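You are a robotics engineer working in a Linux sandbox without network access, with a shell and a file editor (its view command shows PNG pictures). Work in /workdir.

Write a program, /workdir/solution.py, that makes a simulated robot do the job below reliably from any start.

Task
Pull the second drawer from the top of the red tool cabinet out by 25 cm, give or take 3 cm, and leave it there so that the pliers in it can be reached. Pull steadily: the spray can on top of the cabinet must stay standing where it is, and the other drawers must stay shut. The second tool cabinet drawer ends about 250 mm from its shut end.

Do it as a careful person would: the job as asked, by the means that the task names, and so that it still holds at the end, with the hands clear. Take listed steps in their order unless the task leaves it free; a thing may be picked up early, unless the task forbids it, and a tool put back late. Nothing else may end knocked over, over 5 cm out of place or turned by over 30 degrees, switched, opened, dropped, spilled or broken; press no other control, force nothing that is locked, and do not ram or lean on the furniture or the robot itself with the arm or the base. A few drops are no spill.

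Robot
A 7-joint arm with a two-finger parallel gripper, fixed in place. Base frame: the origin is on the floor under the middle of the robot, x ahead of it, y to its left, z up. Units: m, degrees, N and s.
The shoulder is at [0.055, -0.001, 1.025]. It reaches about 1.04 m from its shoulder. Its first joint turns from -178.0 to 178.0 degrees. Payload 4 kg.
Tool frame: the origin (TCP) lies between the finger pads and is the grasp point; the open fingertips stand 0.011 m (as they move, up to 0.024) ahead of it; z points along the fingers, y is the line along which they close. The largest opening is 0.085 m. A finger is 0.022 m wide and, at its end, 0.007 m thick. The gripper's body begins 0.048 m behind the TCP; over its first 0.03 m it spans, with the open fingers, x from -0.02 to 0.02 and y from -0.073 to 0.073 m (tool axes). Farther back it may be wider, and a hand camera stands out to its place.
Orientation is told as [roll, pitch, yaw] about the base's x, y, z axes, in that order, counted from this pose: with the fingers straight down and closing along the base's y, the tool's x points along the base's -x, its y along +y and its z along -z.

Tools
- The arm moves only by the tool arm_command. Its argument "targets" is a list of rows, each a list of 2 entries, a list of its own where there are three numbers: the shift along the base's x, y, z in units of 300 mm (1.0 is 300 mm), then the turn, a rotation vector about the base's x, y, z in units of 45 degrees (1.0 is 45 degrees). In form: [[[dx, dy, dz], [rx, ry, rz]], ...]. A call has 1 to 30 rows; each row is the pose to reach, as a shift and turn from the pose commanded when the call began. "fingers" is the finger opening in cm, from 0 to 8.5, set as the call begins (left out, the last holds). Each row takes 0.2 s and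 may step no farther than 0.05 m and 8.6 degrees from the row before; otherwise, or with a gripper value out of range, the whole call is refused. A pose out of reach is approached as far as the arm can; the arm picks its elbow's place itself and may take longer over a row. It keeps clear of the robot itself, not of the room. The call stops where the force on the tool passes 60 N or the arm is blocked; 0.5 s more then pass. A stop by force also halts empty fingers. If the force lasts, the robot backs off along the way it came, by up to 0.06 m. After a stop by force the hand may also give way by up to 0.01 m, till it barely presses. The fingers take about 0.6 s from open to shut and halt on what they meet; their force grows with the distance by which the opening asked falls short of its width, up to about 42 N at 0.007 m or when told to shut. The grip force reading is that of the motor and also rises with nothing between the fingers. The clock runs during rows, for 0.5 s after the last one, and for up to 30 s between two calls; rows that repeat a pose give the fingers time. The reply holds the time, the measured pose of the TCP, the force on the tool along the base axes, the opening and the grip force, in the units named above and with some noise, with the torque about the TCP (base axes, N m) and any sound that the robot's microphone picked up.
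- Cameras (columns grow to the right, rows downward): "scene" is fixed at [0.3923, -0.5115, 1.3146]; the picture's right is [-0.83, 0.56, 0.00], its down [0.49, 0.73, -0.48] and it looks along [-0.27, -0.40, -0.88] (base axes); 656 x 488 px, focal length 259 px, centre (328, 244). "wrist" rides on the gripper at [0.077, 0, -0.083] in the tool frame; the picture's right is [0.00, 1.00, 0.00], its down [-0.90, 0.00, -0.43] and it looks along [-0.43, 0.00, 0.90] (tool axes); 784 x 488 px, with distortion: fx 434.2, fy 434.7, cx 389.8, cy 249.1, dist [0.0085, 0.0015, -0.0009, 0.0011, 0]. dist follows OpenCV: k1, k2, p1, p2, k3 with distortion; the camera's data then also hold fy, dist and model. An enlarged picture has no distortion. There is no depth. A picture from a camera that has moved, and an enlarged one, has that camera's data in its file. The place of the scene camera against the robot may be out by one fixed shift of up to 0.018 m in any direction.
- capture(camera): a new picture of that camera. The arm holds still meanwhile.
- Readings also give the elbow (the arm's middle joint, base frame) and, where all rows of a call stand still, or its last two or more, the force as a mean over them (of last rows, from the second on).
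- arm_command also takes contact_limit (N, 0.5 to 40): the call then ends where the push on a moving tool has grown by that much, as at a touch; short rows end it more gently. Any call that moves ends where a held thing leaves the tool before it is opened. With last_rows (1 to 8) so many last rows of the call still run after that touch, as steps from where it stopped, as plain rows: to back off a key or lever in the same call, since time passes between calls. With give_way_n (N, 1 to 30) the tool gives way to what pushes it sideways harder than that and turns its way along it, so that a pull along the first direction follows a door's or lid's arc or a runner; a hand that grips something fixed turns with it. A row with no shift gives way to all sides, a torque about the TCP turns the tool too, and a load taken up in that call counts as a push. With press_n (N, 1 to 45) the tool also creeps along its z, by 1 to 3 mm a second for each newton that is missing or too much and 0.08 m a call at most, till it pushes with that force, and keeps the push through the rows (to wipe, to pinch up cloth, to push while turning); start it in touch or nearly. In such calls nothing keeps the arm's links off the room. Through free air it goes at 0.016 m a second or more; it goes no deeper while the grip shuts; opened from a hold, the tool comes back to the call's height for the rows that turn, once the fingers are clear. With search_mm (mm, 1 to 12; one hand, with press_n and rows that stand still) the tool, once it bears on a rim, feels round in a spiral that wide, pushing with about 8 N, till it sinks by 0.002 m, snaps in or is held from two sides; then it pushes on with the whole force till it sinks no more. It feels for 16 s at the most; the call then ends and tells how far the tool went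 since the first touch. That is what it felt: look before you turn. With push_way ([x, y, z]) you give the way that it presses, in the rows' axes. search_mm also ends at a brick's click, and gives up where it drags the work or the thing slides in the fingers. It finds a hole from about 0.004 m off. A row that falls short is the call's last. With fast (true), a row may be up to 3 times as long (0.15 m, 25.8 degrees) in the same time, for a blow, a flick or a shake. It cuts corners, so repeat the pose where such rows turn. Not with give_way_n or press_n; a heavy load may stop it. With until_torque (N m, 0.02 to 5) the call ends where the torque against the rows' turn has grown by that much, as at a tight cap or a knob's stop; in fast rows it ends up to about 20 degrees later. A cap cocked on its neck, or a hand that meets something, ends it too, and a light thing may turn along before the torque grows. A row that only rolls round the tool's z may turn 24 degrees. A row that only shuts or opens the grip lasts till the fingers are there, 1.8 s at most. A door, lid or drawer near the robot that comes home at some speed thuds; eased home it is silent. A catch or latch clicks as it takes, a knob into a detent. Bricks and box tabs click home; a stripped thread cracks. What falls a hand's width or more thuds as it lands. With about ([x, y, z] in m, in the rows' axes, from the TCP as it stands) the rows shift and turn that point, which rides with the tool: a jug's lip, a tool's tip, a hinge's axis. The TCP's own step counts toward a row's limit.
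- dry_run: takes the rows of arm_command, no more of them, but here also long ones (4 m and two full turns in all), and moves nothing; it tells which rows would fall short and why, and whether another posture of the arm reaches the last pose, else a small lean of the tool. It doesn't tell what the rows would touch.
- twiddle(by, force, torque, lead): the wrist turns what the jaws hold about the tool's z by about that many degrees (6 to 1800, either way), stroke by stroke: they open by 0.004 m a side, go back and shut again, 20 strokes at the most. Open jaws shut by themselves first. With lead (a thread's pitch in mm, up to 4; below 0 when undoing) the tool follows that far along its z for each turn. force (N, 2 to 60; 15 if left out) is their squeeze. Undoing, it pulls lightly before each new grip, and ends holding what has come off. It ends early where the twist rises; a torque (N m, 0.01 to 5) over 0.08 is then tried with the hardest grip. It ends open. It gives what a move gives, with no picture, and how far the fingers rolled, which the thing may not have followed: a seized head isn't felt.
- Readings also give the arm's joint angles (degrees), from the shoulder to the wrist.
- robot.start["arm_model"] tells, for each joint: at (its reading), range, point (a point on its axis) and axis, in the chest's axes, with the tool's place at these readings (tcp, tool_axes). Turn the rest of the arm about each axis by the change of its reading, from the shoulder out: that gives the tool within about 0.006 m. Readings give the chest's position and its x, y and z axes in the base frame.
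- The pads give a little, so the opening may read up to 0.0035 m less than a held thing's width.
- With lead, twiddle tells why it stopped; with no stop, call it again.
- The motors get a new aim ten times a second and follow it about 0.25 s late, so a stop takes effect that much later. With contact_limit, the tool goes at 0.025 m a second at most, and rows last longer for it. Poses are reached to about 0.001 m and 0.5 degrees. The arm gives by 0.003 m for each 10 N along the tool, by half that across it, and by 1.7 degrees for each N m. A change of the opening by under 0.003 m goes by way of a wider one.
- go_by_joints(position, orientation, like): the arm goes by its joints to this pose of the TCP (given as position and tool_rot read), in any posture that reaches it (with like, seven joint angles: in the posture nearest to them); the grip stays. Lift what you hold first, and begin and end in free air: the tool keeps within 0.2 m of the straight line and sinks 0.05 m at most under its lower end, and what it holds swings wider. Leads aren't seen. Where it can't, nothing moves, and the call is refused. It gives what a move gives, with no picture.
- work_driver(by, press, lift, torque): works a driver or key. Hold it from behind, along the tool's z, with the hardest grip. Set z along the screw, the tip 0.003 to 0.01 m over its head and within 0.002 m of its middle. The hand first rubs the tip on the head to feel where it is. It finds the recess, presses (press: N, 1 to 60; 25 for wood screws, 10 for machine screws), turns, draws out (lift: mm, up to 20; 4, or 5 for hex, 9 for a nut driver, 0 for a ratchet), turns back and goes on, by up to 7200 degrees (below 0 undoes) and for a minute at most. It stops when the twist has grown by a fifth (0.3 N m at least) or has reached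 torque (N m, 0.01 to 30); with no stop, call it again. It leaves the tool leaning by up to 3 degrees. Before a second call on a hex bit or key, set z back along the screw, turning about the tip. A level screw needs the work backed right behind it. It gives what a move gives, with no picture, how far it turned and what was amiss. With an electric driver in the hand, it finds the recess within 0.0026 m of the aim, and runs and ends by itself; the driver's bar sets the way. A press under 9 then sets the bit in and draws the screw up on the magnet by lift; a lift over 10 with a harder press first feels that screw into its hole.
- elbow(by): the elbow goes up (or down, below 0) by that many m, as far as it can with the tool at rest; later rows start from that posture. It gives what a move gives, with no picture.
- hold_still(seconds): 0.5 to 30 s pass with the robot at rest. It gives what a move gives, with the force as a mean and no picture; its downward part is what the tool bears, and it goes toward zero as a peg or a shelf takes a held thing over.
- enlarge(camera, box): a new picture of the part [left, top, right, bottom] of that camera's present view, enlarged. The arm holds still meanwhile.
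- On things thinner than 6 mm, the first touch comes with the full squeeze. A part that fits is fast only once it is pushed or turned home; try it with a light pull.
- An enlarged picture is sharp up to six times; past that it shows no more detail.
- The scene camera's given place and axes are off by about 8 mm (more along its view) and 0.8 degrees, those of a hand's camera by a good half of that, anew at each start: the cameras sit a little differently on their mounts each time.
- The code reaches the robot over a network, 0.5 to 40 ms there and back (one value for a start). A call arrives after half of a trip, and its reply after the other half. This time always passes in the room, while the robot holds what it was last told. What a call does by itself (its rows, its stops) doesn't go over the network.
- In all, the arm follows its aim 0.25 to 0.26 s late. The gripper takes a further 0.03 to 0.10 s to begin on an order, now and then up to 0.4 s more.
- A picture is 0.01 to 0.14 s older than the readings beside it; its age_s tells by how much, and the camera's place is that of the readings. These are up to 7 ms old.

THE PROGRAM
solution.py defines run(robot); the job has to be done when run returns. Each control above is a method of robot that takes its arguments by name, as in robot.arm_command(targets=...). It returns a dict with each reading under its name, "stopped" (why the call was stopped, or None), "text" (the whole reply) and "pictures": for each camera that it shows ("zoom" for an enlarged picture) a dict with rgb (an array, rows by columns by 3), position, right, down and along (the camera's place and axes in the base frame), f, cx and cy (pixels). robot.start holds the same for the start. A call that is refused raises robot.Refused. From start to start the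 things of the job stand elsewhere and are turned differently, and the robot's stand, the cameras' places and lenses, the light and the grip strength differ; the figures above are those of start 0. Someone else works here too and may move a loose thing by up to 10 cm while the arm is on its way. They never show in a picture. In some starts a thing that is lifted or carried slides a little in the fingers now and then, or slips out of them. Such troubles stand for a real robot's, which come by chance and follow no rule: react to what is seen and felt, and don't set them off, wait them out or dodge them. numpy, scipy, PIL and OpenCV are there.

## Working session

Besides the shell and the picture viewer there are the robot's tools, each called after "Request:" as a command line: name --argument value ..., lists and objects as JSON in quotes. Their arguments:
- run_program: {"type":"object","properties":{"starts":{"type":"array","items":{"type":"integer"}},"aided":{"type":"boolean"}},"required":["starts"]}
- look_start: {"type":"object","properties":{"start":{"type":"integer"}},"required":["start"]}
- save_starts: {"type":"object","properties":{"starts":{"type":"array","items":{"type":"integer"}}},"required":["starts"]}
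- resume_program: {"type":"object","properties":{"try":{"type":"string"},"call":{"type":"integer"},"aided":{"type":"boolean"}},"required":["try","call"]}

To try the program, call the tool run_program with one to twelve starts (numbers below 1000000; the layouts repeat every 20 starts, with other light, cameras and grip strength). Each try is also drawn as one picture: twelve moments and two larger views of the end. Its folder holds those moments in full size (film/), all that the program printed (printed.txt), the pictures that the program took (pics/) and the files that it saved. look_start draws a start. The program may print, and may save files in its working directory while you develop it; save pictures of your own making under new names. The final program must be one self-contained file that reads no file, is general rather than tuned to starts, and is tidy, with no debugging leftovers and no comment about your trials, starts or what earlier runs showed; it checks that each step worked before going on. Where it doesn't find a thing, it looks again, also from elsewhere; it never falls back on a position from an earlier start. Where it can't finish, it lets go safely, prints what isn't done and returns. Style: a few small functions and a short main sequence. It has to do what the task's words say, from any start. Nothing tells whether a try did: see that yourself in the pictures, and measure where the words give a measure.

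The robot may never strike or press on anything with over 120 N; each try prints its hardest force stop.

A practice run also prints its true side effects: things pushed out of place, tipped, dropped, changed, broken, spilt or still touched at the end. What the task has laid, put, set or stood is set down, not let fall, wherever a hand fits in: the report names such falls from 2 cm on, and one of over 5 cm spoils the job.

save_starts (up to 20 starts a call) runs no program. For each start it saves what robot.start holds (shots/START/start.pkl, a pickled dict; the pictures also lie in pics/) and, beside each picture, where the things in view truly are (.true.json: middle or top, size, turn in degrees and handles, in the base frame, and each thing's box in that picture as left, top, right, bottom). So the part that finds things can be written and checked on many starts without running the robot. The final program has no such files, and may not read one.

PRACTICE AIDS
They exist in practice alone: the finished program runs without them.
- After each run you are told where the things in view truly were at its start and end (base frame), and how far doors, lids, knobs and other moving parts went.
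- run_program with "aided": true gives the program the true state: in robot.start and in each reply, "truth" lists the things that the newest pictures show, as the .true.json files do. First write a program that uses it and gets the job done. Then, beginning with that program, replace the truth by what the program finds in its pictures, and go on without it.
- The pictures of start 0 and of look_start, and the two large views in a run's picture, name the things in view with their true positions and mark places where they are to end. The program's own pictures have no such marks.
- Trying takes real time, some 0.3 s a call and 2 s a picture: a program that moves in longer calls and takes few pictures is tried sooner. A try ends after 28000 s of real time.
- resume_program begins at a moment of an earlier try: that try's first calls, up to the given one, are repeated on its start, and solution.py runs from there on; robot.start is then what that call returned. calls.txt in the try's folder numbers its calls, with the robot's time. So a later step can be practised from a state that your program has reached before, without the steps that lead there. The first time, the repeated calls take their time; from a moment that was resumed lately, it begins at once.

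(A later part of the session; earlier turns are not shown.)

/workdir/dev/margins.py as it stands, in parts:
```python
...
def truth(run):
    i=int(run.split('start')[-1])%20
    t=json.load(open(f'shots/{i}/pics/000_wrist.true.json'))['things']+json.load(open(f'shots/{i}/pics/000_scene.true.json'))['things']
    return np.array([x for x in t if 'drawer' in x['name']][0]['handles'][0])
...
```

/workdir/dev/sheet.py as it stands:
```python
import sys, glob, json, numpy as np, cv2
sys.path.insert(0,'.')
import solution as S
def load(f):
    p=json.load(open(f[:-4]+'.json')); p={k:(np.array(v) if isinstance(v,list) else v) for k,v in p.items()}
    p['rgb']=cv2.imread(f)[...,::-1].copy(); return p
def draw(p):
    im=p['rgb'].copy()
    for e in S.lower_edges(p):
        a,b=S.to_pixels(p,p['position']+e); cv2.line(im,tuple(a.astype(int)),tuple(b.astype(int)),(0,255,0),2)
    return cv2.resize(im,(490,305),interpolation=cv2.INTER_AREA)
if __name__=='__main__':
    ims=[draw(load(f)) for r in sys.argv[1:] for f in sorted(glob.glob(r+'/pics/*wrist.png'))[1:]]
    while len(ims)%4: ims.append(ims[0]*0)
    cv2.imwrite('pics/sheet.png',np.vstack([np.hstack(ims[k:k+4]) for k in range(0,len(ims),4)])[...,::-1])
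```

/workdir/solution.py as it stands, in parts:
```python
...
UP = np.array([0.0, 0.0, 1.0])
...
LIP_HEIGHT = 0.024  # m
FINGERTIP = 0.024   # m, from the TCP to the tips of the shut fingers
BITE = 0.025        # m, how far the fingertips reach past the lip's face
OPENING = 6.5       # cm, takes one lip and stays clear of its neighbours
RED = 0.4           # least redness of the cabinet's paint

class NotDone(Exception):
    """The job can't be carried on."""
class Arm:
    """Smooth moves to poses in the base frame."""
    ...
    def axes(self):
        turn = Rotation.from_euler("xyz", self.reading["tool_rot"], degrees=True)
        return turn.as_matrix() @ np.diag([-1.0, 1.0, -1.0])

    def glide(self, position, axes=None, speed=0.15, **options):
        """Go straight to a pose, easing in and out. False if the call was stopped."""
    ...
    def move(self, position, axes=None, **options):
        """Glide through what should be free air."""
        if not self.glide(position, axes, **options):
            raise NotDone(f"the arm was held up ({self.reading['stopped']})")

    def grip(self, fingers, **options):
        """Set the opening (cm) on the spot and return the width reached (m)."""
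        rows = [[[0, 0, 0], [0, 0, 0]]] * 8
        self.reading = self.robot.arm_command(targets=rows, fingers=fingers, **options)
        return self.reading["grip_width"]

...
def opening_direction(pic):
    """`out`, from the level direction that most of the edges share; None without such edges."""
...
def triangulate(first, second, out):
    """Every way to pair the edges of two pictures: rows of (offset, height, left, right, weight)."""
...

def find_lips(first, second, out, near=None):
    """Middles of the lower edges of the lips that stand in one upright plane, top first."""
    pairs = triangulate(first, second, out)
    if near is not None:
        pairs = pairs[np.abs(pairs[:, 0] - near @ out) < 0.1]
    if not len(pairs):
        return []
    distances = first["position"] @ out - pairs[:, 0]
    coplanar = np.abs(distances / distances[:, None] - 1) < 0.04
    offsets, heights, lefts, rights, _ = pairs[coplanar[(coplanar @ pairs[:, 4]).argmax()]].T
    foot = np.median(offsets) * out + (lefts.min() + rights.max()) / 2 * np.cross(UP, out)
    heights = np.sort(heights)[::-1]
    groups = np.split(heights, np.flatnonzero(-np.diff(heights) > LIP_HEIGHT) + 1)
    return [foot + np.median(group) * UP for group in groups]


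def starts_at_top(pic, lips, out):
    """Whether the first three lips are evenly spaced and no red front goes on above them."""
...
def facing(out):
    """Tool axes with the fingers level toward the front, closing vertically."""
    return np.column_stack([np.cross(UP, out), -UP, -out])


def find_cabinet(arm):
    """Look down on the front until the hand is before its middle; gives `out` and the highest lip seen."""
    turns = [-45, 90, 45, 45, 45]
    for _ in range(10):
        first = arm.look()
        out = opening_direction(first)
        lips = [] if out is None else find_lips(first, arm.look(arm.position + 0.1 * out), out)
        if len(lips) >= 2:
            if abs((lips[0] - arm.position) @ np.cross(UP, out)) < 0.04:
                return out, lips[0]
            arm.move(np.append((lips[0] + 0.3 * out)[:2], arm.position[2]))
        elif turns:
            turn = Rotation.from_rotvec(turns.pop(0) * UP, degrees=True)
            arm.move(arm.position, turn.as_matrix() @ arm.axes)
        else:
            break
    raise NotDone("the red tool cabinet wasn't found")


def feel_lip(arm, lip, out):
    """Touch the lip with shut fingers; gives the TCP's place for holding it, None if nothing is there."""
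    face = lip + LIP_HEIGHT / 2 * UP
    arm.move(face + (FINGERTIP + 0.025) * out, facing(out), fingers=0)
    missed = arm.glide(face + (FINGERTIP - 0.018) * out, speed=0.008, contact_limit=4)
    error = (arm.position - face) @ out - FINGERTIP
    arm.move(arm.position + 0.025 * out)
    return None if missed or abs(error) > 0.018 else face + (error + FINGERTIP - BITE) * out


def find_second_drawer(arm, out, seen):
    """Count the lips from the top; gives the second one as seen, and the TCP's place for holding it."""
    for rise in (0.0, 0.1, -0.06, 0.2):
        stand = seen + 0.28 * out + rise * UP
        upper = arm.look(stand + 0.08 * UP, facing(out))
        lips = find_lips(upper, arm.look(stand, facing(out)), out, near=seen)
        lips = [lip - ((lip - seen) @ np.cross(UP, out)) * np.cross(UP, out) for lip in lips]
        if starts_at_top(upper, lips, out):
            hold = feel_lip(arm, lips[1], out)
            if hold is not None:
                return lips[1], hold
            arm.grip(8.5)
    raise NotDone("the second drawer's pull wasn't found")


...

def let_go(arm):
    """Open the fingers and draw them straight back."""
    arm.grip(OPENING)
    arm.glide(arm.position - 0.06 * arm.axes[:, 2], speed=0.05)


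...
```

View /workdir/pics/sheet.png

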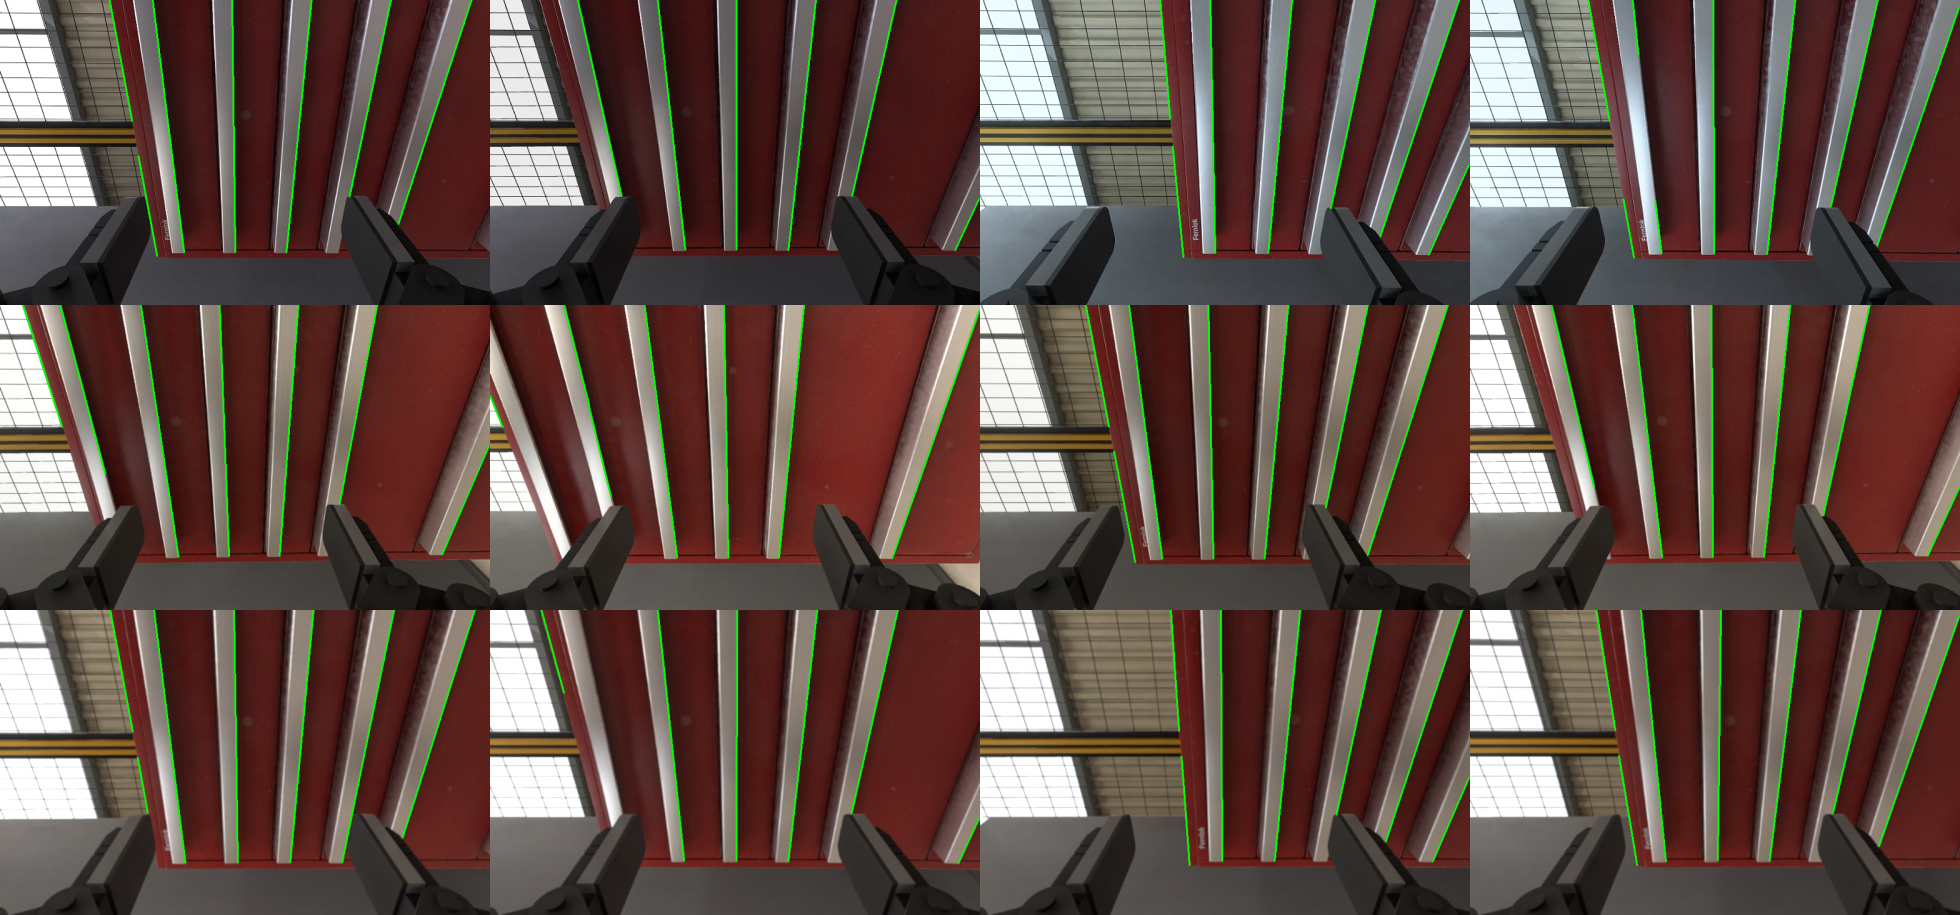

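```bash
cd /workdir; cp solution.py dev/v1.py; python3 - <<'EOF'
s=open('solution.py').read()
def rep(a,b):
    global s
    assert s.count(a)==1,(a,s.count(a))
    s=s.replace(a,b)
rep("RED = 0.4           # least","RED = 0.33          # least")
rep('''def find_lips(first, second, out, near=None):
    """Middles of the lower edges of the lips that stand in one upright plane, top first."""
    pairs = triangulate(first, second, out)
    if near is not None:
        pairs = pairs[np.abs(pairs[:, 0] - near @ out) < 0.1]
''','''def find_lips(first, second, out, known=None):
    """Middles of the lower edges of the lips that stand in one upright plane, top first.

    A `known` lip tells about where that plane is, and where the lips have their middle.
    """
    side = np.cross(UP, out)
    pairs = triangulate(first, second, out)
    if known is not None:
        pairs = pairs[np.abs(pairs[:, 0] - known @ out) < 0.1]
''')
rep('''    foot = np.median(offsets) * out + (lefts.min() + rights.max()) / 2 * np.cross(UP, out)
''','''    middle = (lefts.min() + rights.max()) / 2 if known is None else known @ side
''')
rep("    return [foot + np.median(group) * UP for group in groups]","    return [np.median(offsets) * out + middle * side + np.median(group) * UP for group in groups]")
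rep("        if len(lips) >= 2:\n","        if len(lips) >= 3:\n")
rep('''    arm.move(face + (FINGERTIP + 0.025) * out, facing(out), fingers=0)
    missed = arm.glide(face + (FINGERTIP - 0.018) * out, speed=0.008, contact_limit=4)
    error = (arm.position - face) @ out - FINGERTIP
    arm.move(arm.position + 0.025 * out)
    return None if missed or abs(error) > 0.018 else face + (error + FINGERTIP - BITE) * out
''','''    arm.move(face + (FINGERTIP + 0.03) * out, facing(out), fingers=0)
    missed = arm.glide(face + (FINGERTIP - 0.025) * out, speed=0.008, contact_limit=4)
    error = (arm.position - face) @ out - FINGERTIP
    arm.move(arm.position + 0.04 * out)
    return None if missed or abs(error) > 0.025 else face + (error + FINGERTIP - BITE) * out
''')
rep('''    for rise in (0.0, 0.1, -0.06, 0.2):
''','''    for rise in (0.04, 0.0, -0.04, 0.1, 0.16):
''')
rep('''out, near=seen)
        lips = [lip - ((lip - seen) @ np.cross(UP, out)) * np.cross(UP, out) for lip in lips]
''','''out, known=seen)
''')
rep('''            arm.grip(8.5)
    raise''','''            arm.grip(8.5)
        seen = max([seen] + lips, key=lambda lip: lip[2])
    raise''')
rep('''    """Open the fingers and draw them straight back."""
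    arm.grip(OPENING)
    arm.glide(arm.position - 0.06 * arm.axes[:, 2], speed=0.05)
''','''    """Open the fingers and draw them straight back. False if they didn't come free."""
    opened = arm.grip(OPENING) > 2 * LIP_HEIGHT
    return opened and arm.glide(arm.position - 0.06 * arm.axes[:, 2], speed=0.05)
''')
rep('''        let_go(arm)
        travel = measure''','''        if not let_go(arm):
            raise NotDone("the hand didn't come free of the pull")
        travel = measure''')
open('solution.py','w').write(s)
EOF
sed -i 's/near=h/known=h/' dev/margins.py
cat > dev/stress.py <<'EOF'
import sys; sys.path.insert(0,'dev')
from margins import *
from collections import Counter
rng=np.random.default_rng(1)
def spoil(p,g,cast,blur,noise,gam):
    x=(p['rgb']/255.)**gam*g*cast
    x=cv2.GaussianBlur(x,(0,0),blur)*255+rng.normal(0,noise,x.shape[:2]+(1,))+rng.normal(0,noise/2,x.shape)
    return {**p,'rgb':np.clip(x,0,255).astype(np.uint8)}
C=Counter()
for run in sys.argv[1:]:
    h=truth(run); pics=[load(f) for f in sorted(glob.glob(run+'/pics/*wrist.png'))[1:]]
    for rep in range(6):
        par=(np.exp(rng.uniform(-0.5,0.4)),np.exp(rng.uniform(-0.1,0.1,3)),rng.uniform(0.3,1.2),rng.uniform(0,4),rng.uniform(0.85,1.15))
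        for a,b in zip(pics[::2],pics[1::2]):
            a,b=spoil(a,*par),spoil(b,*par)
            if a['along'][2]<-0.5:
                out=S.opening_direction(a); lips=[] if out is None else S.find_lips(a,b,out)
                r='C again' if len(lips)<3 else 'C ok' if abs((lips[0]-h)@n)<0.04 and out@n>np.cos(np.radians(1.5)) else 'C WRONG'
            elif b['position'][2]<a['position'][2]:
                lips=S.find_lips(a,b,n,known=h)
                r='F again' if not S.starts_at_top(a,lips,n) else 'F ok' if abs(lips[1][2]-0.8105)<0.01 and abs((lips[1]-h)@n-0.002)<0.018 else 'F WRONG'
            else:
                P=S.triangulate(a,b,n); tr=P[:,0]-h@n-0.002; ok=(np.abs(P[:,1]-0.8105)<0.009)&(tr>-0.02)&(tr<0.32)
                r='M again' if not ok.any() else 'M ok' if abs(tr[ok][P[ok,4].argmax()]-0.247)<0.014 else 'M WRONG'
            C[r]+=1
            if 'ok' not in r: print(run,r,round(a['position'][2],2),[np.round(x,2) for x in par], [np.round(l-h,3) for l in lips] if 'WRONG' in r else len(lips))
print(sorted(C.items()))
EOF
time python3 dev/stress.py runs/006_* runs/007_*
```

```text
runs/006_start8 C again 1.1 [np.float64(0.97), array([0.93, 0.95, 0.97]), np.float64(0.97), np.float64(0.59), np.float64(0.85)] 1
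runs/006_start8 C again 1.1 [np.float64(1.44), array([1.07, 0.98, 1.02]), np.float64(0.79), np.float64(2.62), np.float64(1.02)] 2
runs/006_start8 C again 1.1 [np.float64(0.88), array([0.98, 1.  , 0.95]), np.float64(0.49), np.float64(1.14), np.float64(1.06)] 1
runs/006_start8 C again 1.1 [np.float64(1.0), array([0.96, 1.1 , 1.04]), np.float64(0.87), np.float64(0.75), np.float64(1.03)] 1
runs/006_start8 C again 1.1 [np.float64(0.73), array([1.06, 0.99, 0.97]), np.float64(0.61), np.float64(0.52), np.float64(0.96)] 1
runs/006_start9 F again 0.8 [np.float64(0.63), array([0.97, 1.  , 0.94]), np.float64(0.77), np.float64(1.99), np.float64(1.0)] 4
runs/006_start9 F again 0.8 [np.float64(0.63), array([0.91, 0.99, 1.1 ]), np.float64(0.78), np.float64(1.37), np.float64(1.0)] 4
runs/007_start103 F again 0.7 [np.float64(0.69), array([0.99, 0.97, 1.09]), np.float64(0.88), np.float64(0.64), np.float64(0.9)] 5
runs/007_start103 F again 0.7 [np.float64(0.67), array([0.98, 0.91, 0.99]), np.float64(0.52), np.float64(3.07), np.float64(0.97)] 6
runs/007_start103 F again 0.7 [np.float64(1.23), array([1.07, 1.02, 0.98]), np.float64(0.97), np.float64(0.14), np.float64(0.93)] 6
runs/007_start103 F again 0.7 [np.float64(0.68), array([1.04, 1.1 , 0.95]), np.float64(1.02), np.float64(1.33), np.float64(1.07)] 5
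runs/007_start103 F again 0.7 [np.float64(0.68), array([1.08, 1.05, 1.08]), np.float64(0.46), np.float64(2.29), np.float64(0.97)] 6
runs/007_start103 F again 0.7 [np.float64(1.03), array([1.08, 0.91, 1.08]), np.float64(0.63), np.float64(1.39), np.float64(1.08)] 6
runs/007_start104 F again 0.8 [np.float64(1.02), array([1.02, 1.1 , 0.96]), np.float64(0.6), np.float64(0.77), np.float64(0.88)] 4
[('C again', 5), ('C ok', 181), ('F again', 9), ('F ok', 99), ('M ok', 96)]
real	0m58.727s
user	0m55.947s
sys	0m3.640s
```

```bash
cd /workdir; cp solution.py dev/v2.py; cat >> solution.py <<'EOF'


_run = run
class Faulty:
    def __init__(s, robot, fault):
        s.r, s.fault, s.Refused, s.start, s.pulls = robot, fault, robot.Refused, robot.start, 0
    def hold_still(s, **k): return s.r.hold_still(**k)
    def capture(s, **k):
        r = s.r.capture(**k)
        if s.fault == 'blind': r['pictures']['wrist']['rgb'] = r['pictures']['wrist']['rgb'] * 0 + 90
        return r
    def arm_command(s, targets, **k):
        if k.get('contact_limit') == 30:
            s.pulls += 1
            if s.pulls == 1 and s.fault == 'slip':
                s.r.arm_command(targets=targets[:13], **k)
                rest = [[(np.array(t[0]) - targets[12][0]).tolist(), t[1]] for t in targets[13:]]
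                return s.r.arm_command(targets=rest, fingers=4)
            if s.pulls == 1 and s.fault == 'over':
                targets = [[(np.array(t[0]) * 1.17).tolist(), t[1]] for t in targets]
        r = s.r.arm_command(targets=targets, **k)
        if k or r['stopped']: print('  ', k, r['stopped'] and r['stopped'][:40], r['wrist_force'], r['grip_width'], r['joint angles'])
        return r
def run(robot):
    x = robot.start['position'][0]
    fault = 'away' if x < -0.1 else 'slip' if x < 0.1 else 'over' if x < 0.3 else 'blind'
    print(fault)
    f = Faulty(robot, fault)
    if fault == 'away':
        arm = Arm(robot); arm.move(arm.position, Rotation.from_rotvec(-100 * UP, degrees=True).as_matrix() @ arm.axes); f.start = arm.reading
    _run(f)
EOF
```

```text
(no output)
```

Request:
run_program --starts '[9,15,1,10]' --aided true

```text
start 9: the program ran to its end; ended at 60 s after 33 calls; force stops 0; side effects: none; picture: runs/008_start9/film.png
truly, at the start (base frame, m): second tool cabinet drawer middle [0.369, -0.864, 0.779], slid to 0.0 (shut 0.0, open 0.375); spray can middle [0.234, -0.957, 1.049], turned -176.0 degrees
truly, at the end (base frame, m): second tool cabinet drawer middle [0.193, -0.688, 0.779], slid to 0.2478 (shut 0.0, open 0.375); spray can middle [0.234, -0.957, 1.049], turned -176.0 degrees; pliers middle [0.24, -0.776, 0.766], turned -102.0 degrees
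truly, parts that move: second tool cabinet drawer slides from 0 (shut) to 375 (open) mm: 0 at the start, 0 to 247.8 on the way, 247.8 at the end; top tool cabinet drawer slides from 0 (shut) to 375 (open) mm: 0 at the start, 0 to 0 on the way, 0 at the end; third tool cabinet drawer slides from 0 (shut) to 375 (open) mm: 0 at the start, 0 to 0 on the way, 0 at the end; fourth tool cabinet drawer slides from 0 (shut) to 375 (open) mm: 0 at the start, 0 to 0 on the way, 0 at the end; fifth tool cabinet drawer slides from 0 (shut) to 375 (open) mm: 0 at the start, 0 to 0 on the way, 0 at the end
away
   {'fingers': 0} None [0.4, -0.4, 0.6] 0.0 [-127.0, 93.3, -53.3, 86.8, -98.5, 37.6, 98.0]
   {'contact_limit': 4} stopped in row 17: the force on the tool [-1.0, 1.4, 0.3] 0.0 [-123.7, 93.5, -53.7, 83.1, -99.2, 37.1, 96.6]
   {'fingers': 6.5} None [0.5, 0.7, -0.1] 0.0652 [-126.6, 92.3, -52.1, 86.6, -98.5, 38.1, 96.9]
   {'contact_limit': 6} None [0.4, 1.2, -0.4] 0.0652 [-120.1, 93.5, -53.9, 78.8, -99.0, 36.0, 94.2]
   {'fingers': 0, 'give_way_n': 3} None [0.2, 0.0, -0.7] 0.0235 [-120.1, 94.4, -53.9, 78.1, -98.0, 37.3, 93.8]
   {'give_way_n': 6, 'contact_limit': 30} None [3.8, -2.2, -0.1] 0.0235 [-148.2, 87.4, -40.4, 103.5, -83.2, 49.9, 93.2]
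   {'fingers': 6.5} None [0.4, 0.0, -0.4] 0.0658 [-148.1, 87.4, -40.4, 103.4, -83.1, 50.0, 93.1]
Done: the second drawer stands 248 mm out.

start 15: the program ran to its end; ended at 69 s after 39 calls; force stops 0; side effects: none; picture: runs/008_start15/film.png
truly, at the start (base frame, m): second tool cabinet drawer middle [0.404, -0.758, 0.779], slid to 0.0 (shut 0.0, open 0.375)
truly, at the end (base frame, m): second tool cabinet drawer middle [0.229, -0.583, 0.779], slid to 0.2469 (shut 0.0, open 0.375); pliers middle [0.276, -0.67, 0.766], turned -102.0 degrees
truly, parts that move: second tool cabinet drawer slides from 0 (shut) to 375 (open) mm: 0 at the start, 0 to 246.9 on the way, 246.9 at the end; top tool cabinet drawer slides from 0 (shut) to 375 (open) mm: 0 at the start, 0 to 0 on the way, 0 at the end; third tool cabinet drawer slides from 0 (shut) to 375 (open) mm: 0 at the start, 0 to 0 on the way, 0 at the end; fourth tool cabinet drawer slides from 0 (shut) to 375 (open) mm: 0 at the start, 0 to 0 on the way, 0 at the end; fifth tool cabinet drawer slides from 0 (shut) to 375 (open) mm: 0 at the start, 0 to 0 on the way, 0 at the end
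slip
   {'fingers': 0} None [-0.3, -0.6, 0.1] 0.0001 [-112.2, 79.1, -23.7, 106.3, -120.5, 72.0, 105.1]
   {'contact_limit': 4} stopped in row 15: the force on the tool [-1.1, -0.2, 0.5] 0.0001 [-110.4, 79.0, -25.0, 103.7, -122.2, 70.0, 104.0]
   {'fingers': 6.5} None [0.0, -0.7, 0.9] 0.0655 [-112.1, 77.9, -23.3, 107.2, -120.9, 72.0, 104.9]
   {'contact_limit': 6} None [0.3, 0.4, 0.3] 0.0655 [-107.6, 78.8, -25.5, 101.1, -124.5, 68.3, 102.9]
   {'fingers': 0, 'give_way_n': 3} None [-0.4, 0.5, -0.8] 0.0239 [-107.6, 79.9, -25.3, 100.5, -123.9, 69.3, 103.1]
   {'fingers': 6.5} None [0.3, 0.4, 0.4] 0.0646 [-131.2, 78.2, -7.2, 121.9, -96.9, 85.9, 110.7]
   {'fingers': 6.5} None [0.6, 0.2, 0.7] 0.0646 [-118.4, 76.3, -13.2, 117.0, -112.2, 82.5, 106.6]
   {'contact_limit': 6} None [0.1, 0.5, -0.1] 0.0646 [-113.5, 76.8, -16.6, 112.4, -117.9, 79.2, 104.9]
   {'fingers': 0, 'give_way_n': 3} None [-0.3, 0.5, -3.5] 0.0237 [-113.6, 77.8, -16.6, 111.8, -117.4, 80.0, 105.3]
   {'give_way_n': 6, 'contact_limit': 30} None [2.9, -2.9, -5.4] 0.0237 [-127.9, 78.1, -4.2, 121.5, -98.2, 89.7, 109.9]
   {'fingers': 6.5} None [-0.1, -0.1, -0.9] 0.0657 [-127.8, 77.9, -4.1, 121.6, -98.3, 89.7, 109.7]
Done: the second drawer stands 248 mm out.

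start 1: the program ran to its end; ended at 74 s after 44 calls; force stops 0; side effects: none; picture: runs/008_start1/film.png
truly, at the start (base frame, m): second tool cabinet drawer middle [0.474, -0.828, 0.779], slid to 0.0 (shut 0.0, open 0.375)
truly, at the end (base frame, m): second tool cabinet drawer middle [0.296, -0.65, 0.779], slid to 0.252 (shut 0.0, open 0.375); pliers middle [0.343, -0.737, 0.766], turned -102.0 degrees
truly, parts that move: second tool cabinet drawer slides from 0 (shut) to 375 (open) mm: 0 at the start, 0 to 290.3 on the way, 252 at the end; top tool cabinet drawer slides from 0 (shut) to 375 (open) mm: 0 at the start, 0 to 0 on the way, 0 at the end; third tool cabinet drawer slides from 0 (shut) to 375 (open) mm: 0 at the start, 0 to 0 on the way, 0 at the end; fourth tool cabinet drawer slides from 0 (shut) to 375 (open) mm: 0 at the start, 0 to 0 on the way, 0 at the end; fifth tool cabinet drawer slides from 0 (shut) to 375 (open) mm: 0 at the start, 0 to 0 on the way, 0 at the end
over
   {'fingers': 0} None [-0.4, 0.2, -0.5] 0.0 [-99.7, 77.7, -20.7, 94.9, -129.4, 69.3, 96.7]
   {'contact_limit': 4} stopped in row 18: the force on the tool [-0.9, 1.3, -1.2] 0.0 [-97.3, 78.4, -21.9, 90.1, -130.8, 65.9, 95.1]
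   {'fingers': 6.5} None [0.1, 0.9, 0.0] 0.0654 [-99.0, 77.7, -20.8, 94.2, -130.0, 68.8, 96.5]
   {'contact_limit': 6} None [0.4, 0.7, -0.1] 0.0654 [-95.1, 79.2, -22.4, 85.9, -131.9, 63.4, 93.7]
   {'fingers': 0, 'give_way_n': 3} None [-1.3, 0.1, -1.6] 0.0235 [-95.2, 80.3, -22.2, 85.2, -131.4, 64.4, 93.6]
   {'give_way_n': 6, 'contact_limit': 30} None [4.7, -2.1, -3.6] 0.0235 [-119.0, 77.3, -5.5, 119.3, -107.4, 90.6, 107.4]
   {'fingers': 6.5} None [-0.8, -0.2, -1.2] 0.0649 [-119.0, 77.3, -5.4, 119.3, -107.4, 90.6, 107.5]
   {'fingers': 6.5} None [0.5, 0.0, -0.1] 0.0649 [-123.7, 76.2, -0.9, 122.9, -101.0, 93.1, 108.9]
   {'contact_limit': 6} None [0.2, 0.0, 0.1] 0.0649 [-118.2, 75.9, -4.7, 120.2, -108.4, 90.7, 106.7]
   {'fingers': 0, 'give_way_n': 3} None [-0.6, 0.8, -1.4] 0.0235 [-118.2, 76.8, -4.7, 119.7, -108.2, 91.0, 107.0]
   {'give_way_n': 6, 'contact_limit': 30} None [-2.1, 3.1, -0.1] 0.0235 [-114.3, 76.7, -7.4, 116.9, -113.2, 89.1, 105.2]
   {'fingers': 6.5} None [0.1, -0.9, -0.6] 0.065 [-114.3, 76.6, -7.4, 117.0, -113.3, 89.0, 105.3]
Done: the second drawer stands 251 mm out.

start 10: the program ran to its end; ended at 25 s after 19 calls; force stops 0; side effects: none; picture: runs/008_start10/film.png
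truly, at the start (base frame, m): second tool cabinet drawer middle [0.404, -0.899, 0.779], slid to 0.0 (shut 0.0, open 0.375); spray can middle [0.275, -0.995, 1.049], turned -67.0 degrees
truly, at the end (base frame, m): second tool cabinet drawer middle [0.404, -0.899, 0.779], slid to 0.0 (shut 0.0, open 0.375); spray can middle [0.275, -0.995, 1.049], turned -67.0 degrees
truly, parts that move: second tool cabinet drawer slides from 0 (shut) to 375 (open) mm: 0 at the start, 0 to 0 on the way, 0 at the end
blind
   {'fingers': 6.5} None [-0.4, 0.5, 0.6] 0.0652 [-51.7, 25.2, -17.8, 77.1, 7.6, 79.1, 33.9]
Not done: the red tool cabinet wasn't found.
```

```bash
cd /workdir; cp dev/v2.py solution.py; python3 -m pyflakes solution.py 2>&1 | head; sed -n 185,290p solution.py
```

```text
python3.13: No module named pyflakes
def starts_at_top(pic, lips, out):
    """Whether the first three lips are evenly spaced and no red front goes on above them."""
    if len(lips) < 3:
        return False
    pitch = lips[0][2] - lips[1][2]
    if abs(pitch / (lips[1][2] - lips[2][2]) - 1) > 0.2:
        return False
    stretch = np.outer(np.linspace(-0.15, 0.05, 25), np.cross(UP, out))
    for rise in np.linspace(1.0, 1.6, 12) * pitch:
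        pixels = to_pixels(pic, lips[0] + rise * UP + stretch)
        in_view = ((pixels >= 0) & (pixels < pic["rgb"].shape[1::-1])).all()
        if not in_view or redness(median_colour(pic, pixels)) > RED:
            return False
    return True


# ---------------------------------------------------------------- acting

def facing(out):
    """Tool axes with the fingers level toward the front, closing vertically."""
    return np.column_stack([np.cross(UP, out), -UP, -out])


def find_cabinet(arm):
    """Look down on the front until the hand is before its middle; gives `out` and the highest lip seen."""
    turns = [-45, 90, 45, 45, 45]
    for _ in range(10):
        first = arm.look()
        out = opening_direction(first)
        lips = [] if out is None else find_lips(first, arm.look(arm.position + 0.1 * out), out)
        if len(lips) >= 3:
            if abs((lips[0] - arm.position) @ np.cross(UP, out)) < 0.04:
                return out, lips[0]
            arm.move(np.append((lips[0] + 0.3 * out)[:2], arm.position[2]))
        elif turns:
            turn = Rotation.from_rotvec(turns.pop(0) * UP, degrees=True)
            arm.move(arm.position, turn.as_matrix() @ arm.axes)
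        else:
            break
    raise NotDone("the red tool cabinet wasn't found")


def feel_lip(arm, lip, out):
    """Touch the lip with shut fingers; gives the TCP's place for holding it, None if nothing is there."""
    face = lip + LIP_HEIGHT / 2 * UP
    arm.move(face + (FINGERTIP + 0.03) * out, facing(out), fingers=0)
    missed = arm.glide(face + (FINGERTIP - 0.025) * out, speed=0.008, contact_limit=4)
    error = (arm.position - face) @ out - FINGERTIP
    arm.move(arm.position + 0.04 * out)
    return None if missed or abs(error) > 0.025 else face + (error + FINGERTIP - BITE) * out


def find_second_drawer(arm, out, seen):
    """Count the lips from the top; gives the second one as seen, and the TCP's place for holding it."""
    for rise in (0.04, 0.0, -0.04, 0.1, 0.16):
        stand = seen + 0.28 * out + rise * UP
        upper = arm.look(stand + 0.08 * UP, facing(out))
        lips = find_lips(upper, arm.look(stand, facing(out)), out, known=seen)
        if starts_at_top(upper, lips, out):
            hold = feel_lip(arm, lips[1], out)
            if hold is not None:
                return lips[1], hold
            arm.grip(8.5)
        seen = max([seen] + lips, key=lambda lip: lip[2])
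    raise NotDone("the second drawer's pull wasn't found")


def take_hold(arm, hold, out):
    """Slip the fingers over the lip and pinch it, letting the hand centre itself."""
    arm.move(hold + 0.05 * out, facing(out), fingers=OPENING)
    if not arm.glide(hold, speed=0.015, contact_limit=6):
        return False
    return abs(arm.grip(0, give_way_n=3) - LIP_HEIGHT) < 0.008


def let_go(arm):
    """Open the fingers and draw them straight back. False if they didn't come free."""
    opened = arm.grip(OPENING) > 2 * LIP_HEIGHT
    return opened and arm.glide(arm.position - 0.06 * arm.axes[:, 2], speed=0.05)


def measure_travel(arm, lip, out):
    """How far the lip now stands out from its shut place, seen from clear of the drawer."""
    for rise in (0.04, 0.01, 0.07):
        stand = lip + (TRAVEL + 0.12) * out + rise * UP
        lower = arm.look(stand, facing(out))
        pairs = triangulate(lower, arm.look(stand + 0.06 * UP, facing(out)), out)
        travels = pairs[:, 0] - lip @ out
        fits = (np.abs(pairs[:, 1] - lip[2]) < 0.007) & (travels > -0.02) & (travels < TRAVEL + 0.07)
        if fits.any():
            return travels[fits][pairs[fits, 4].argmax()]
    raise NotDone("the drawer's pull was lost from sight, so its travel is unchecked")


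def open_drawer(arm, lip, hold, out):
    """Draw the drawer out, taking hold anew while it stands wrong; gives the measured travel."""
    travel = 0.0
    for _ in range(4):
        if take_hold(arm, hold + travel * out, out):
            arm.glide(arm.position + (TRAVEL - travel) * out, speed=0.04, give_way_n=6, contact_limit=30)
        if not let_go(arm):
            raise NotDone("the hand didn't come free of the pull")
        travel = measure_travel(arm, lip, out)
        if abs(travel - TRAVEL) <= TOLERANCE:
            return travel
    raise NotDone(f"the second drawer stands {travel * 1000:.0f} mm out instead of {TRAVEL * 1000:.0f}")
```

Request:
run_program --starts '[5200,7311,9412,13514,24617,35708,46809,57915,68003,79104,81213,92316]'

```text
start 5200: the program ran to its end; ended at 47 s after 26 calls; force stops 0; side effects: none; picture: runs/009_start5200/film.png
truly, at the start (base frame, m): second tool cabinet drawer middle [0.333, -0.828, 0.779], slid to 0.0 (shut 0.0, open 0.375); spray can middle [0.172, -1.016, 1.049], turned -12.0 degrees
truly, at the end (base frame, m): second tool cabinet drawer middle [0.158, -0.653, 0.779], slid to 0.2481 (shut 0.0, open 0.375); spray can middle [0.172, -1.016, 1.049], turned -12.0 degrees; pliers middle [0.205, -0.74, 0.766], turned -102.0 degrees
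truly, parts that move: second tool cabinet drawer slides from 0 (shut) to 375 (open) mm: 0 at the start, 0 to 248.1 on the way, 248.1 at the end; top tool cabinet drawer slides from 0 (shut) to 375 (open) mm: 0 at the start, 0 to 0 on the way, 0 at the end; third tool cabinet drawer slides from 0 (shut) to 375 (open) mm: 0 at the start, 0 to 0 on the way, 0 at the end; fourth tool cabinet drawer slides from 0 (shut) to 375 (open) mm: 0 at the start, 0 to 0 on the way, 0 at the end; fifth tool cabinet drawer slides from 0 (shut) to 375 (open) mm: 0 at the start, 0 to 0 on the way, 0 at the end
Done: the second drawer stands 244 mm out.

start 7311: the program ran to its end; ended at 53 s after 32 calls; force stops 0; side effects: none; picture: runs/009_start7311/film.png
truly, at the start (base frame, m): second tool cabinet drawer middle [0.333, -0.828, 0.779], slid to 0.0 (shut 0.0, open 0.375); spray can middle [0.216, -0.959, 1.049], turned 111.0 degrees
truly, at the end (base frame, m): second tool cabinet drawer middle [0.158, -0.653, 0.779], slid to 0.2482 (shut 0.0, open 0.375); spray can middle [0.216, -0.959, 1.049], turned 111.0 degrees; pliers middle [0.205, -0.74, 0.766], turned -102.0 degrees
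truly, parts that move: second tool cabinet drawer slides from 0 (shut) to 375 (open) mm: 0 at the start, 0 to 248.2 on the way, 248.2 at the end; top tool cabinet drawer slides from 0 (shut) to 375 (open) mm: 0 at the start, 0 to 0 on the way, 0 at the end; third tool cabinet drawer slides from 0 (shut) to 375 (open) mm: 0 at the start, 0 to 0 on the way, 0 at the end; fourth tool cabinet drawer slides from 0 (shut) to 375 (open) mm: 0 at the start, 0 to 0 on the way, 0 at the end; fifth tool cabinet drawer slides from 0 (shut) to 375 (open) mm: 0 at the start, 0 to 0 on the way, 0 at the end
Done: the second drawer stands 248 mm out.

start 9412: the program ran to its end; ended at 62 s after 44 calls; force stops 0; side effects: none; picture: runs/009_start9412/film.png
truly, at the start (base frame, m): second tool cabinet drawer middle [0.369, -0.793, 0.779], slid to 0.0 (shut 0.0, open 0.375); spray can middle [0.151, -0.968, 1.049], turned -154.0 degrees
truly, at the end (base frame, m): second tool cabinet drawer middle [0.194, -0.618, 0.779], slid to 0.247 (shut 0.0, open 0.375); spray can middle [0.151, -0.968, 1.049], turned -154.0 degrees; pliers middle [0.241, -0.705, 0.766], turned -102.0 degrees
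truly, parts that move: second tool cabinet drawer slides from 0 (shut) to 375 (open) mm: 0 at the start, 0 to 247 on the way, 247 at the end; top tool cabinet drawer slides from 0 (shut) to 375 (open) mm: 0 at the start, 0 to 0 on the way, 0 at the end; third tool cabinet drawer slides from 0 (shut) to 375 (open) mm: 0 at the start, 0 to 0 on the way, 0 at the end; fourth tool cabinet drawer slides from 0 (shut) to 375 (open) mm: 0 at the start, 0 to 0 on the way, 0 at the end; fifth tool cabinet drawer slides from 0 (shut) to 375 (open) mm: 0 at the start, 0 to 0 on the way, 0 at the end
Done: the second drawer stands 249 mm out.

start 13514: the program ran to its end; ended at 53 s after 32 calls; force stops 0; side effects: none; picture: runs/009_start13514/film.png
truly, at the start (base frame, m): second tool cabinet drawer middle [0.404, -0.828, 0.779], slid to 0.0 (shut 0.0, open 0.375); spray can middle [0.147, -0.957, 1.049], turned 66.0 degrees
truly, at the end (base frame, m): second tool cabinet drawer middle [0.228, -0.652, 0.779], slid to 0.2486 (shut 0.0, open 0.375); spray can middle [0.147, -0.957, 1.049], turned 66.0 degrees; pliers middle [0.275, -0.74, 0.766], turned -102.0 degrees
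truly, parts that move: second tool cabinet drawer slides from 0 (shut) to 375 (open) mm: 0 at the start, 0 to 248.6 on the way, 248.6 at the end; top tool cabinet drawer slides from 0 (shut) to 375 (open) mm: 0 at the start, 0 to 0 on the way, 0 at the end; third tool cabinet drawer slides from 0 (shut) to 375 (open) mm: 0 at the start, 0 to 0 on the way, 0 at the end; fourth tool cabinet drawer slides from 0 (shut) to 375 (open) mm: 0 at the start, 0 to 0 on the way, 0 at the end; fifth tool cabinet drawer slides from 0 (shut) to 375 (open) mm: 0 at the start, 0 to 0 on the way, 0 at the end
Done: the second drawer stands 247 mm out.

start 24617: the program ran to its end; ended at 58 s after 38 calls; force stops 0; side effects: none; picture: runs/009_start24617/film.png
truly, at the start (base frame, m): second tool cabinet drawer middle [0.404, -0.828, 0.779], slid to 0.0 (shut 0.0, open 0.375); spray can middle [0.192, -0.975, 1.049], turned 169.0 degrees
truly, at the end (base frame, m): second tool cabinet drawer middle [0.23, -0.654, 0.779], slid to 0.2462 (shut 0.0, open 0.375); spray can middle [0.192, -0.975, 1.049], turned 169.0 degrees; pliers middle [0.277, -0.741, 0.766], turned -102.0 degrees
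truly, parts that move: second tool cabinet drawer slides from 0 (shut) to 375 (open) mm: 0 at the start, 0 to 246.2 on the way, 246.2 at the end; top tool cabinet drawer slides from 0 (shut) to 375 (open) mm: 0 at the start, 0 to 0 on the way, 0 at the end; third tool cabinet drawer slides from 0 (shut) to 375 (open) mm: 0 at the start, 0 to 0 on the way, 0 at the end; fourth tool cabinet drawer slides from 0 (shut) to 375 (open) mm: 0 at the start, 0 to 0 on the way, 0 at the end; fifth tool cabinet drawer slides from 0 (shut) to 375 (open) mm: 0 at the start, 0 to 0 on the way, 0 at the end
Done: the second drawer stands 244 mm out.

start 35708: the program ran to its end; ended at 58 s after 38 calls; force stops 0; side effects: none; picture: runs/009_start35708/film.png
truly, at the start (base frame, m): second tool cabinet drawer middle [0.368, -0.864, 0.779], slid to 0.0 (shut 0.0, open 0.375); spray can middle [0.128, -0.986, 1.049], turned -31.0 degrees
truly, at the end (base frame, m): second tool cabinet drawer middle [0.194, -0.689, 0.779], slid to 0.247 (shut 0.0, open 0.375); spray can middle [0.128, -0.986, 1.049], turned -31.0 degrees; pliers middle [0.241, -0.776, 0.766], turned -102.0 degrees
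truly, parts that move: second tool cabinet drawer slides from 0 (shut) to 375 (open) mm: 0 at the start, 0 to 247 on the way, 247 at the end; top tool cabinet drawer slides from 0 (shut) to 375 (open) mm: 0 at the start, 0 to 0 on the way, 0 at the end; third tool cabinet drawer slides from 0 (shut) to 375 (open) mm: 0 at the start, 0 to 0 on the way, 0 at the end; fourth tool cabinet drawer slides from 0 (shut) to 375 (open) mm: 0 at the start, 0 to 0 on the way, 0 at the end; fifth tool cabinet drawer slides from 0 (shut) to 375 (open) mm: 0 at the start, 0 to 0 on the way, 0 at the end
Done: the second drawer stands 248 mm out.

start 46809: the program ran to its end; ended at 59 s after 38 calls; force stops 0; side effects: none; picture: runs/009_start46809/film.png
truly, at the start (base frame, m): second tool cabinet drawer middle [0.369, -0.864, 0.779], slid to 0.0 (shut 0.0, open 0.375); spray can middle [0.234, -0.957, 1.049], turned -176.0 degrees
truly, at the end (base frame, m): second tool cabinet drawer middle [0.194, -0.689, 0.779], slid to 0.2463 (shut 0.0, open 0.375); spray can middle [0.234, -0.957, 1.049], turned -176.0 degrees; pliers middle [0.242, -0.777, 0.766], turned -102.0 degrees
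truly, parts that move: second tool cabinet drawer slides from 0 (shut) to 375 (open) mm: 0 at the start, 0 to 246.3 on the way, 246.3 at the end; top tool cabinet drawer slides from 0 (shut) to 375 (open) mm: 0 at the start, 0 to 0 on the way, 0 at the end; third tool cabinet drawer slides from 0 (shut) to 375 (open) mm: 0 at the start, 0 to 0 on the way, 0 at the end; fourth tool cabinet drawer slides from 0 (shut) to 375 (open) mm: 0 at the start, 0 to 0 on the way, 0 at the end; fifth tool cabinet drawer slides from 0 (shut) to 375 (open) mm: 0 at the start, 0 to 0 on the way, 0 at the end
Done: the second drawer stands 247 mm out.

start 57915: the program ran to its end; ended at 79 s after 62 calls; force stops 0; side effects: none; picture: runs/009_start57915/film.png
truly, at the start (base frame, m): second tool cabinet drawer middle [0.404, -0.758, 0.779], slid to 0.0 (shut 0.0, open 0.375); spray can middle [0.205, -0.982, 1.049], turned -17.0 degrees
truly, at the end (base frame, m): second tool cabinet drawer middle [0.228, -0.582, 0.779], slid to 0.2482 (shut 0.0, open 0.375); spray can middle [0.205, -0.982, 1.049], turned -17.0 degrees; pliers middle [0.275, -0.669, 0.766], turned -102.0 degrees
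truly, parts that move: second tool cabinet drawer slides from 0 (shut) to 375 (open) mm: 0 at the start, 0 to 248.2 on the way, 248.2 at the end; top tool cabinet drawer slides from 0 (shut) to 375 (open) mm: 0 at the start, 0 to 0 on the way, 0 at the end; third tool cabinet drawer slides from 0 (shut) to 375 (open) mm: 0 at the start, 0 to 0 on the way, 0 at the end; fourth tool cabinet drawer slides from 0 (shut) to 375 (open) mm: 0 at the start, 0 to 0 on the way, 0 at the end; fifth tool cabinet drawer slides from 0 (shut) to 375 (open) mm: 0 at the start, 0 to 0 on the way, 0 at the end
Done: the second drawer stands 252 mm out.

start 68003: the program ran to its end; ended at 47 s after 26 calls; force stops 0; side effects: none; picture: runs/009_start68003/film.png
truly, at the start (base frame, m): second tool cabinet drawer middle [0.404, -0.828, 0.779], slid to 0.0 (shut 0.0, open 0.375); spray can middle [0.228, -1.037, 1.049], turned -173.0 degrees
truly, at the end (base frame, m): second tool cabinet drawer middle [0.229, -0.654, 0.779], slid to 0.2469 (shut 0.0, open 0.375); spray can middle [0.228, -1.037, 1.049], turned -173.0 degrees; pliers middle [0.276, -0.741, 0.766], turned -102.0 degrees
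truly, parts that move: second tool cabinet drawer slides from 0 (shut) to 375 (open) mm: 0 at the start, 0 to 246.9 on the way, 246.9 at the end; top tool cabinet drawer slides from 0 (shut) to 375 (open) mm: 0 at the start, 0 to 0 on the way, 0 at the end; third tool cabinet drawer slides from 0 (shut) to 375 (open) mm: 0 at the start, 0 to 0 on the way, 0 at the end; fourth tool cabinet drawer slides from 0 (shut) to 375 (open) mm: 0 at the start, 0 to 0 on the way, 0 at the end; fifth tool cabinet drawer slides from 0 (shut) to 375 (open) mm: 0 at the start, 0 to 0 on the way, 0 at the end
Done: the second drawer stands 249 mm out.

start 79104: the program ran to its end; ended at 54 s after 32 calls; force stops 0; side effects: none; picture: runs/009_start79104/film.png
truly, at the start (base frame, m): second tool cabinet drawer middle [0.369, -0.864, 0.779], slid to 0.0 (shut 0.0, open 0.375); spray can middle [0.145, -1.051, 1.049], turned -144.0 degrees
truly, at the end (base frame, m): second tool cabinet drawer middle [0.195, -0.69, 0.779], slid to 0.2458 (shut 0.0, open 0.375); spray can middle [0.145, -1.051, 1.049], turned -144.0 degrees; pliers middle [0.242, -0.777, 0.766], turned -102.0 degrees
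truly, parts that move: second tool cabinet drawer slides from 0 (shut) to 375 (open) mm: 0 at the start, 0 to 245.8 on the way, 245.8 at the end; top tool cabinet drawer slides from 0 (shut) to 375 (open) mm: 0 at the start, 0 to 0 on the way, 0 at the end; third tool cabinet drawer slides from 0 (shut) to 375 (open) mm: 0 at the start, 0 to 0 on the way, 0 at the end; fourth tool cabinet drawer slides from 0 (shut) to 375 (open) mm: 0 at the start, 0 to 0 on the way, 0 at the end; fifth tool cabinet drawer slides from 0 (shut) to 375 (open) mm: 0 at the start, 0 to 0 on the way, 0 at the end
Done: the second drawer stands 248 mm out.

start 81213: the program ran to its end; ended at 48 s after 26 calls; force stops 0; side effects: none; picture: runs/009_start81213/film.png
truly, at the start (base frame, m): second tool cabinet drawer middle [0.369, -0.864, 0.779], slid to 0.0 (shut 0.0, open 0.375); spray can middle [0.233, -1.024, 1.049], turned -96.0 degrees
truly, at the end (base frame, m): second tool cabinet drawer middle [0.193, -0.688, 0.779], slid to 0.2479 (shut 0.0, open 0.375); spray can middle [0.233, -1.024, 1.049], turned -96.0 degrees; pliers middle [0.24, -0.775, 0.766], turned -102.0 degrees
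truly, parts that move: second tool cabinet drawer slides from 0 (shut) to 375 (open) mm: 0 at the start, 0 to 247.9 on the way, 247.9 at the end; top tool cabinet drawer slides from 0 (shut) to 375 (open) mm: 0 at the start, 0 to 0 on the way, 0 at the end; third tool cabinet drawer slides from 0 (shut) to 375 (open) mm: 0 at the start, 0 to 0 on the way, 0 at the end; fourth tool cabinet drawer slides from 0 (shut) to 375 (open) mm: 0 at the start, 0 to 0 on the way, 0 at the end; fifth tool cabinet drawer slides from 0 (shut) to 375 (open) mm: 0 at the start, 0 to 0 on the way, 0 at the end
Done: the second drawer stands 248 mm out.

start 92316: the program ran to its end; ended at 53 s after 32 calls; force stops 0; side effects: none; picture: runs/009_start92316/film.png
truly, at the start (base frame, m): second tool cabinet drawer middle [0.439, -0.793, 0.779], slid to 0.0 (shut 0.0, open 0.375); spray can middle [0.262, -0.933, 1.049], turned -7.0 degrees
truly, at the end (base frame, m): second tool cabinet drawer middle [0.264, -0.618, 0.779], slid to 0.2473 (shut 0.0, open 0.375); spray can middle [0.262, -0.933, 1.049], turned -7.0 degrees; pliers middle [0.311, -0.705, 0.766], turned -102.0 degrees
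truly, parts that move: second tool cabinet drawer slides from 0 (shut) to 375 (open) mm: 0 at the start, 0 to 247.3 on the way, 247.3 at the end; top tool cabinet drawer slides from 0 (shut) to 375 (open) mm: 0 at the start, 0 to 0 on the way, 0 at the end; third tool cabinet drawer slides from 0 (shut) to 375 (open) mm: 0 at the start, 0 to 0 on the way, 0 at the end; fourth tool cabinet drawer slides from 0 (shut) to 375 (open) mm: 0 at the start, 0 to 0 on the way, 0 at the end; fifth tool cabinet drawer slides from 0 (shut) to 375 (open) mm: 0 at the start, 0 to 0 on the way, 0 at the end
Done: the second drawer stands 248 mm out.
```

```bash
cd /workdir; python3 dev/margins.py runs/009_* 2>&1 | cut -c1-700; python3 dev/sheet.py runs/009_start57915 runs/009_start9412
```

```text
runs/009_start13514 | C yaw-0.2 n5 s+2 u-7 z0.808 | C yaw-0.2 n4 s+5 u-6 z0.809 | F n5 s-4 dz-2 top0.902 | M [(247, (0.1), 0.79)]
runs/009_start24617 | C yaw+0.9 n5 s-4 u-95 z0.904 | C yaw+0.9 n5 s-2 u-3 z0.811 | C yaw+0.9 n5 s+1 u-4 z0.812 | F n5 s-4 dz+2 top0.906 | M [(244, (-0.6), 0.82)]
runs/009_start35708 | C yaw-0.2 n5 s+3 u-55 z0.811 | C yaw-0.2 n4 s+1 u-2 z0.809 | C yaw-0.2 n6 s+3 u-4 z0.811 | F n5 s-3 dz-2 top0.903 | M [(248, (-0.0), 0.82)]
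runs/009_start46809 | C yaw+0.4 n4 s-5 u-79 z0.702 | C yaw+0.4 n5 s-2 u-1 z0.797 | C yaw+0.4 n5 s-3 u-2 z0.795 | F n5 s-9 dz+1 top0.904 | M [(247, (0.2), 0.88)]
runs/009_start5200 | C yaw-0.7 n5 s-0 u-8 z0.818 | F n5 s-1 dz+2 top0.906 | M [(244, (-0.5), 0.88)]
Traceback (most recent call last):
  File "/workdir/dev/margins.py", line 34, in <module>
    line+=f"| F n{len(lips)} s{(lips[1]-h)@n*1000-2:+.0f} dz{(lips[1][2]-0.8105)*1000:+.0f} top{lips[0][2]:.3f} "
                                ~~~~^^^
IndexError: list index out of range
```

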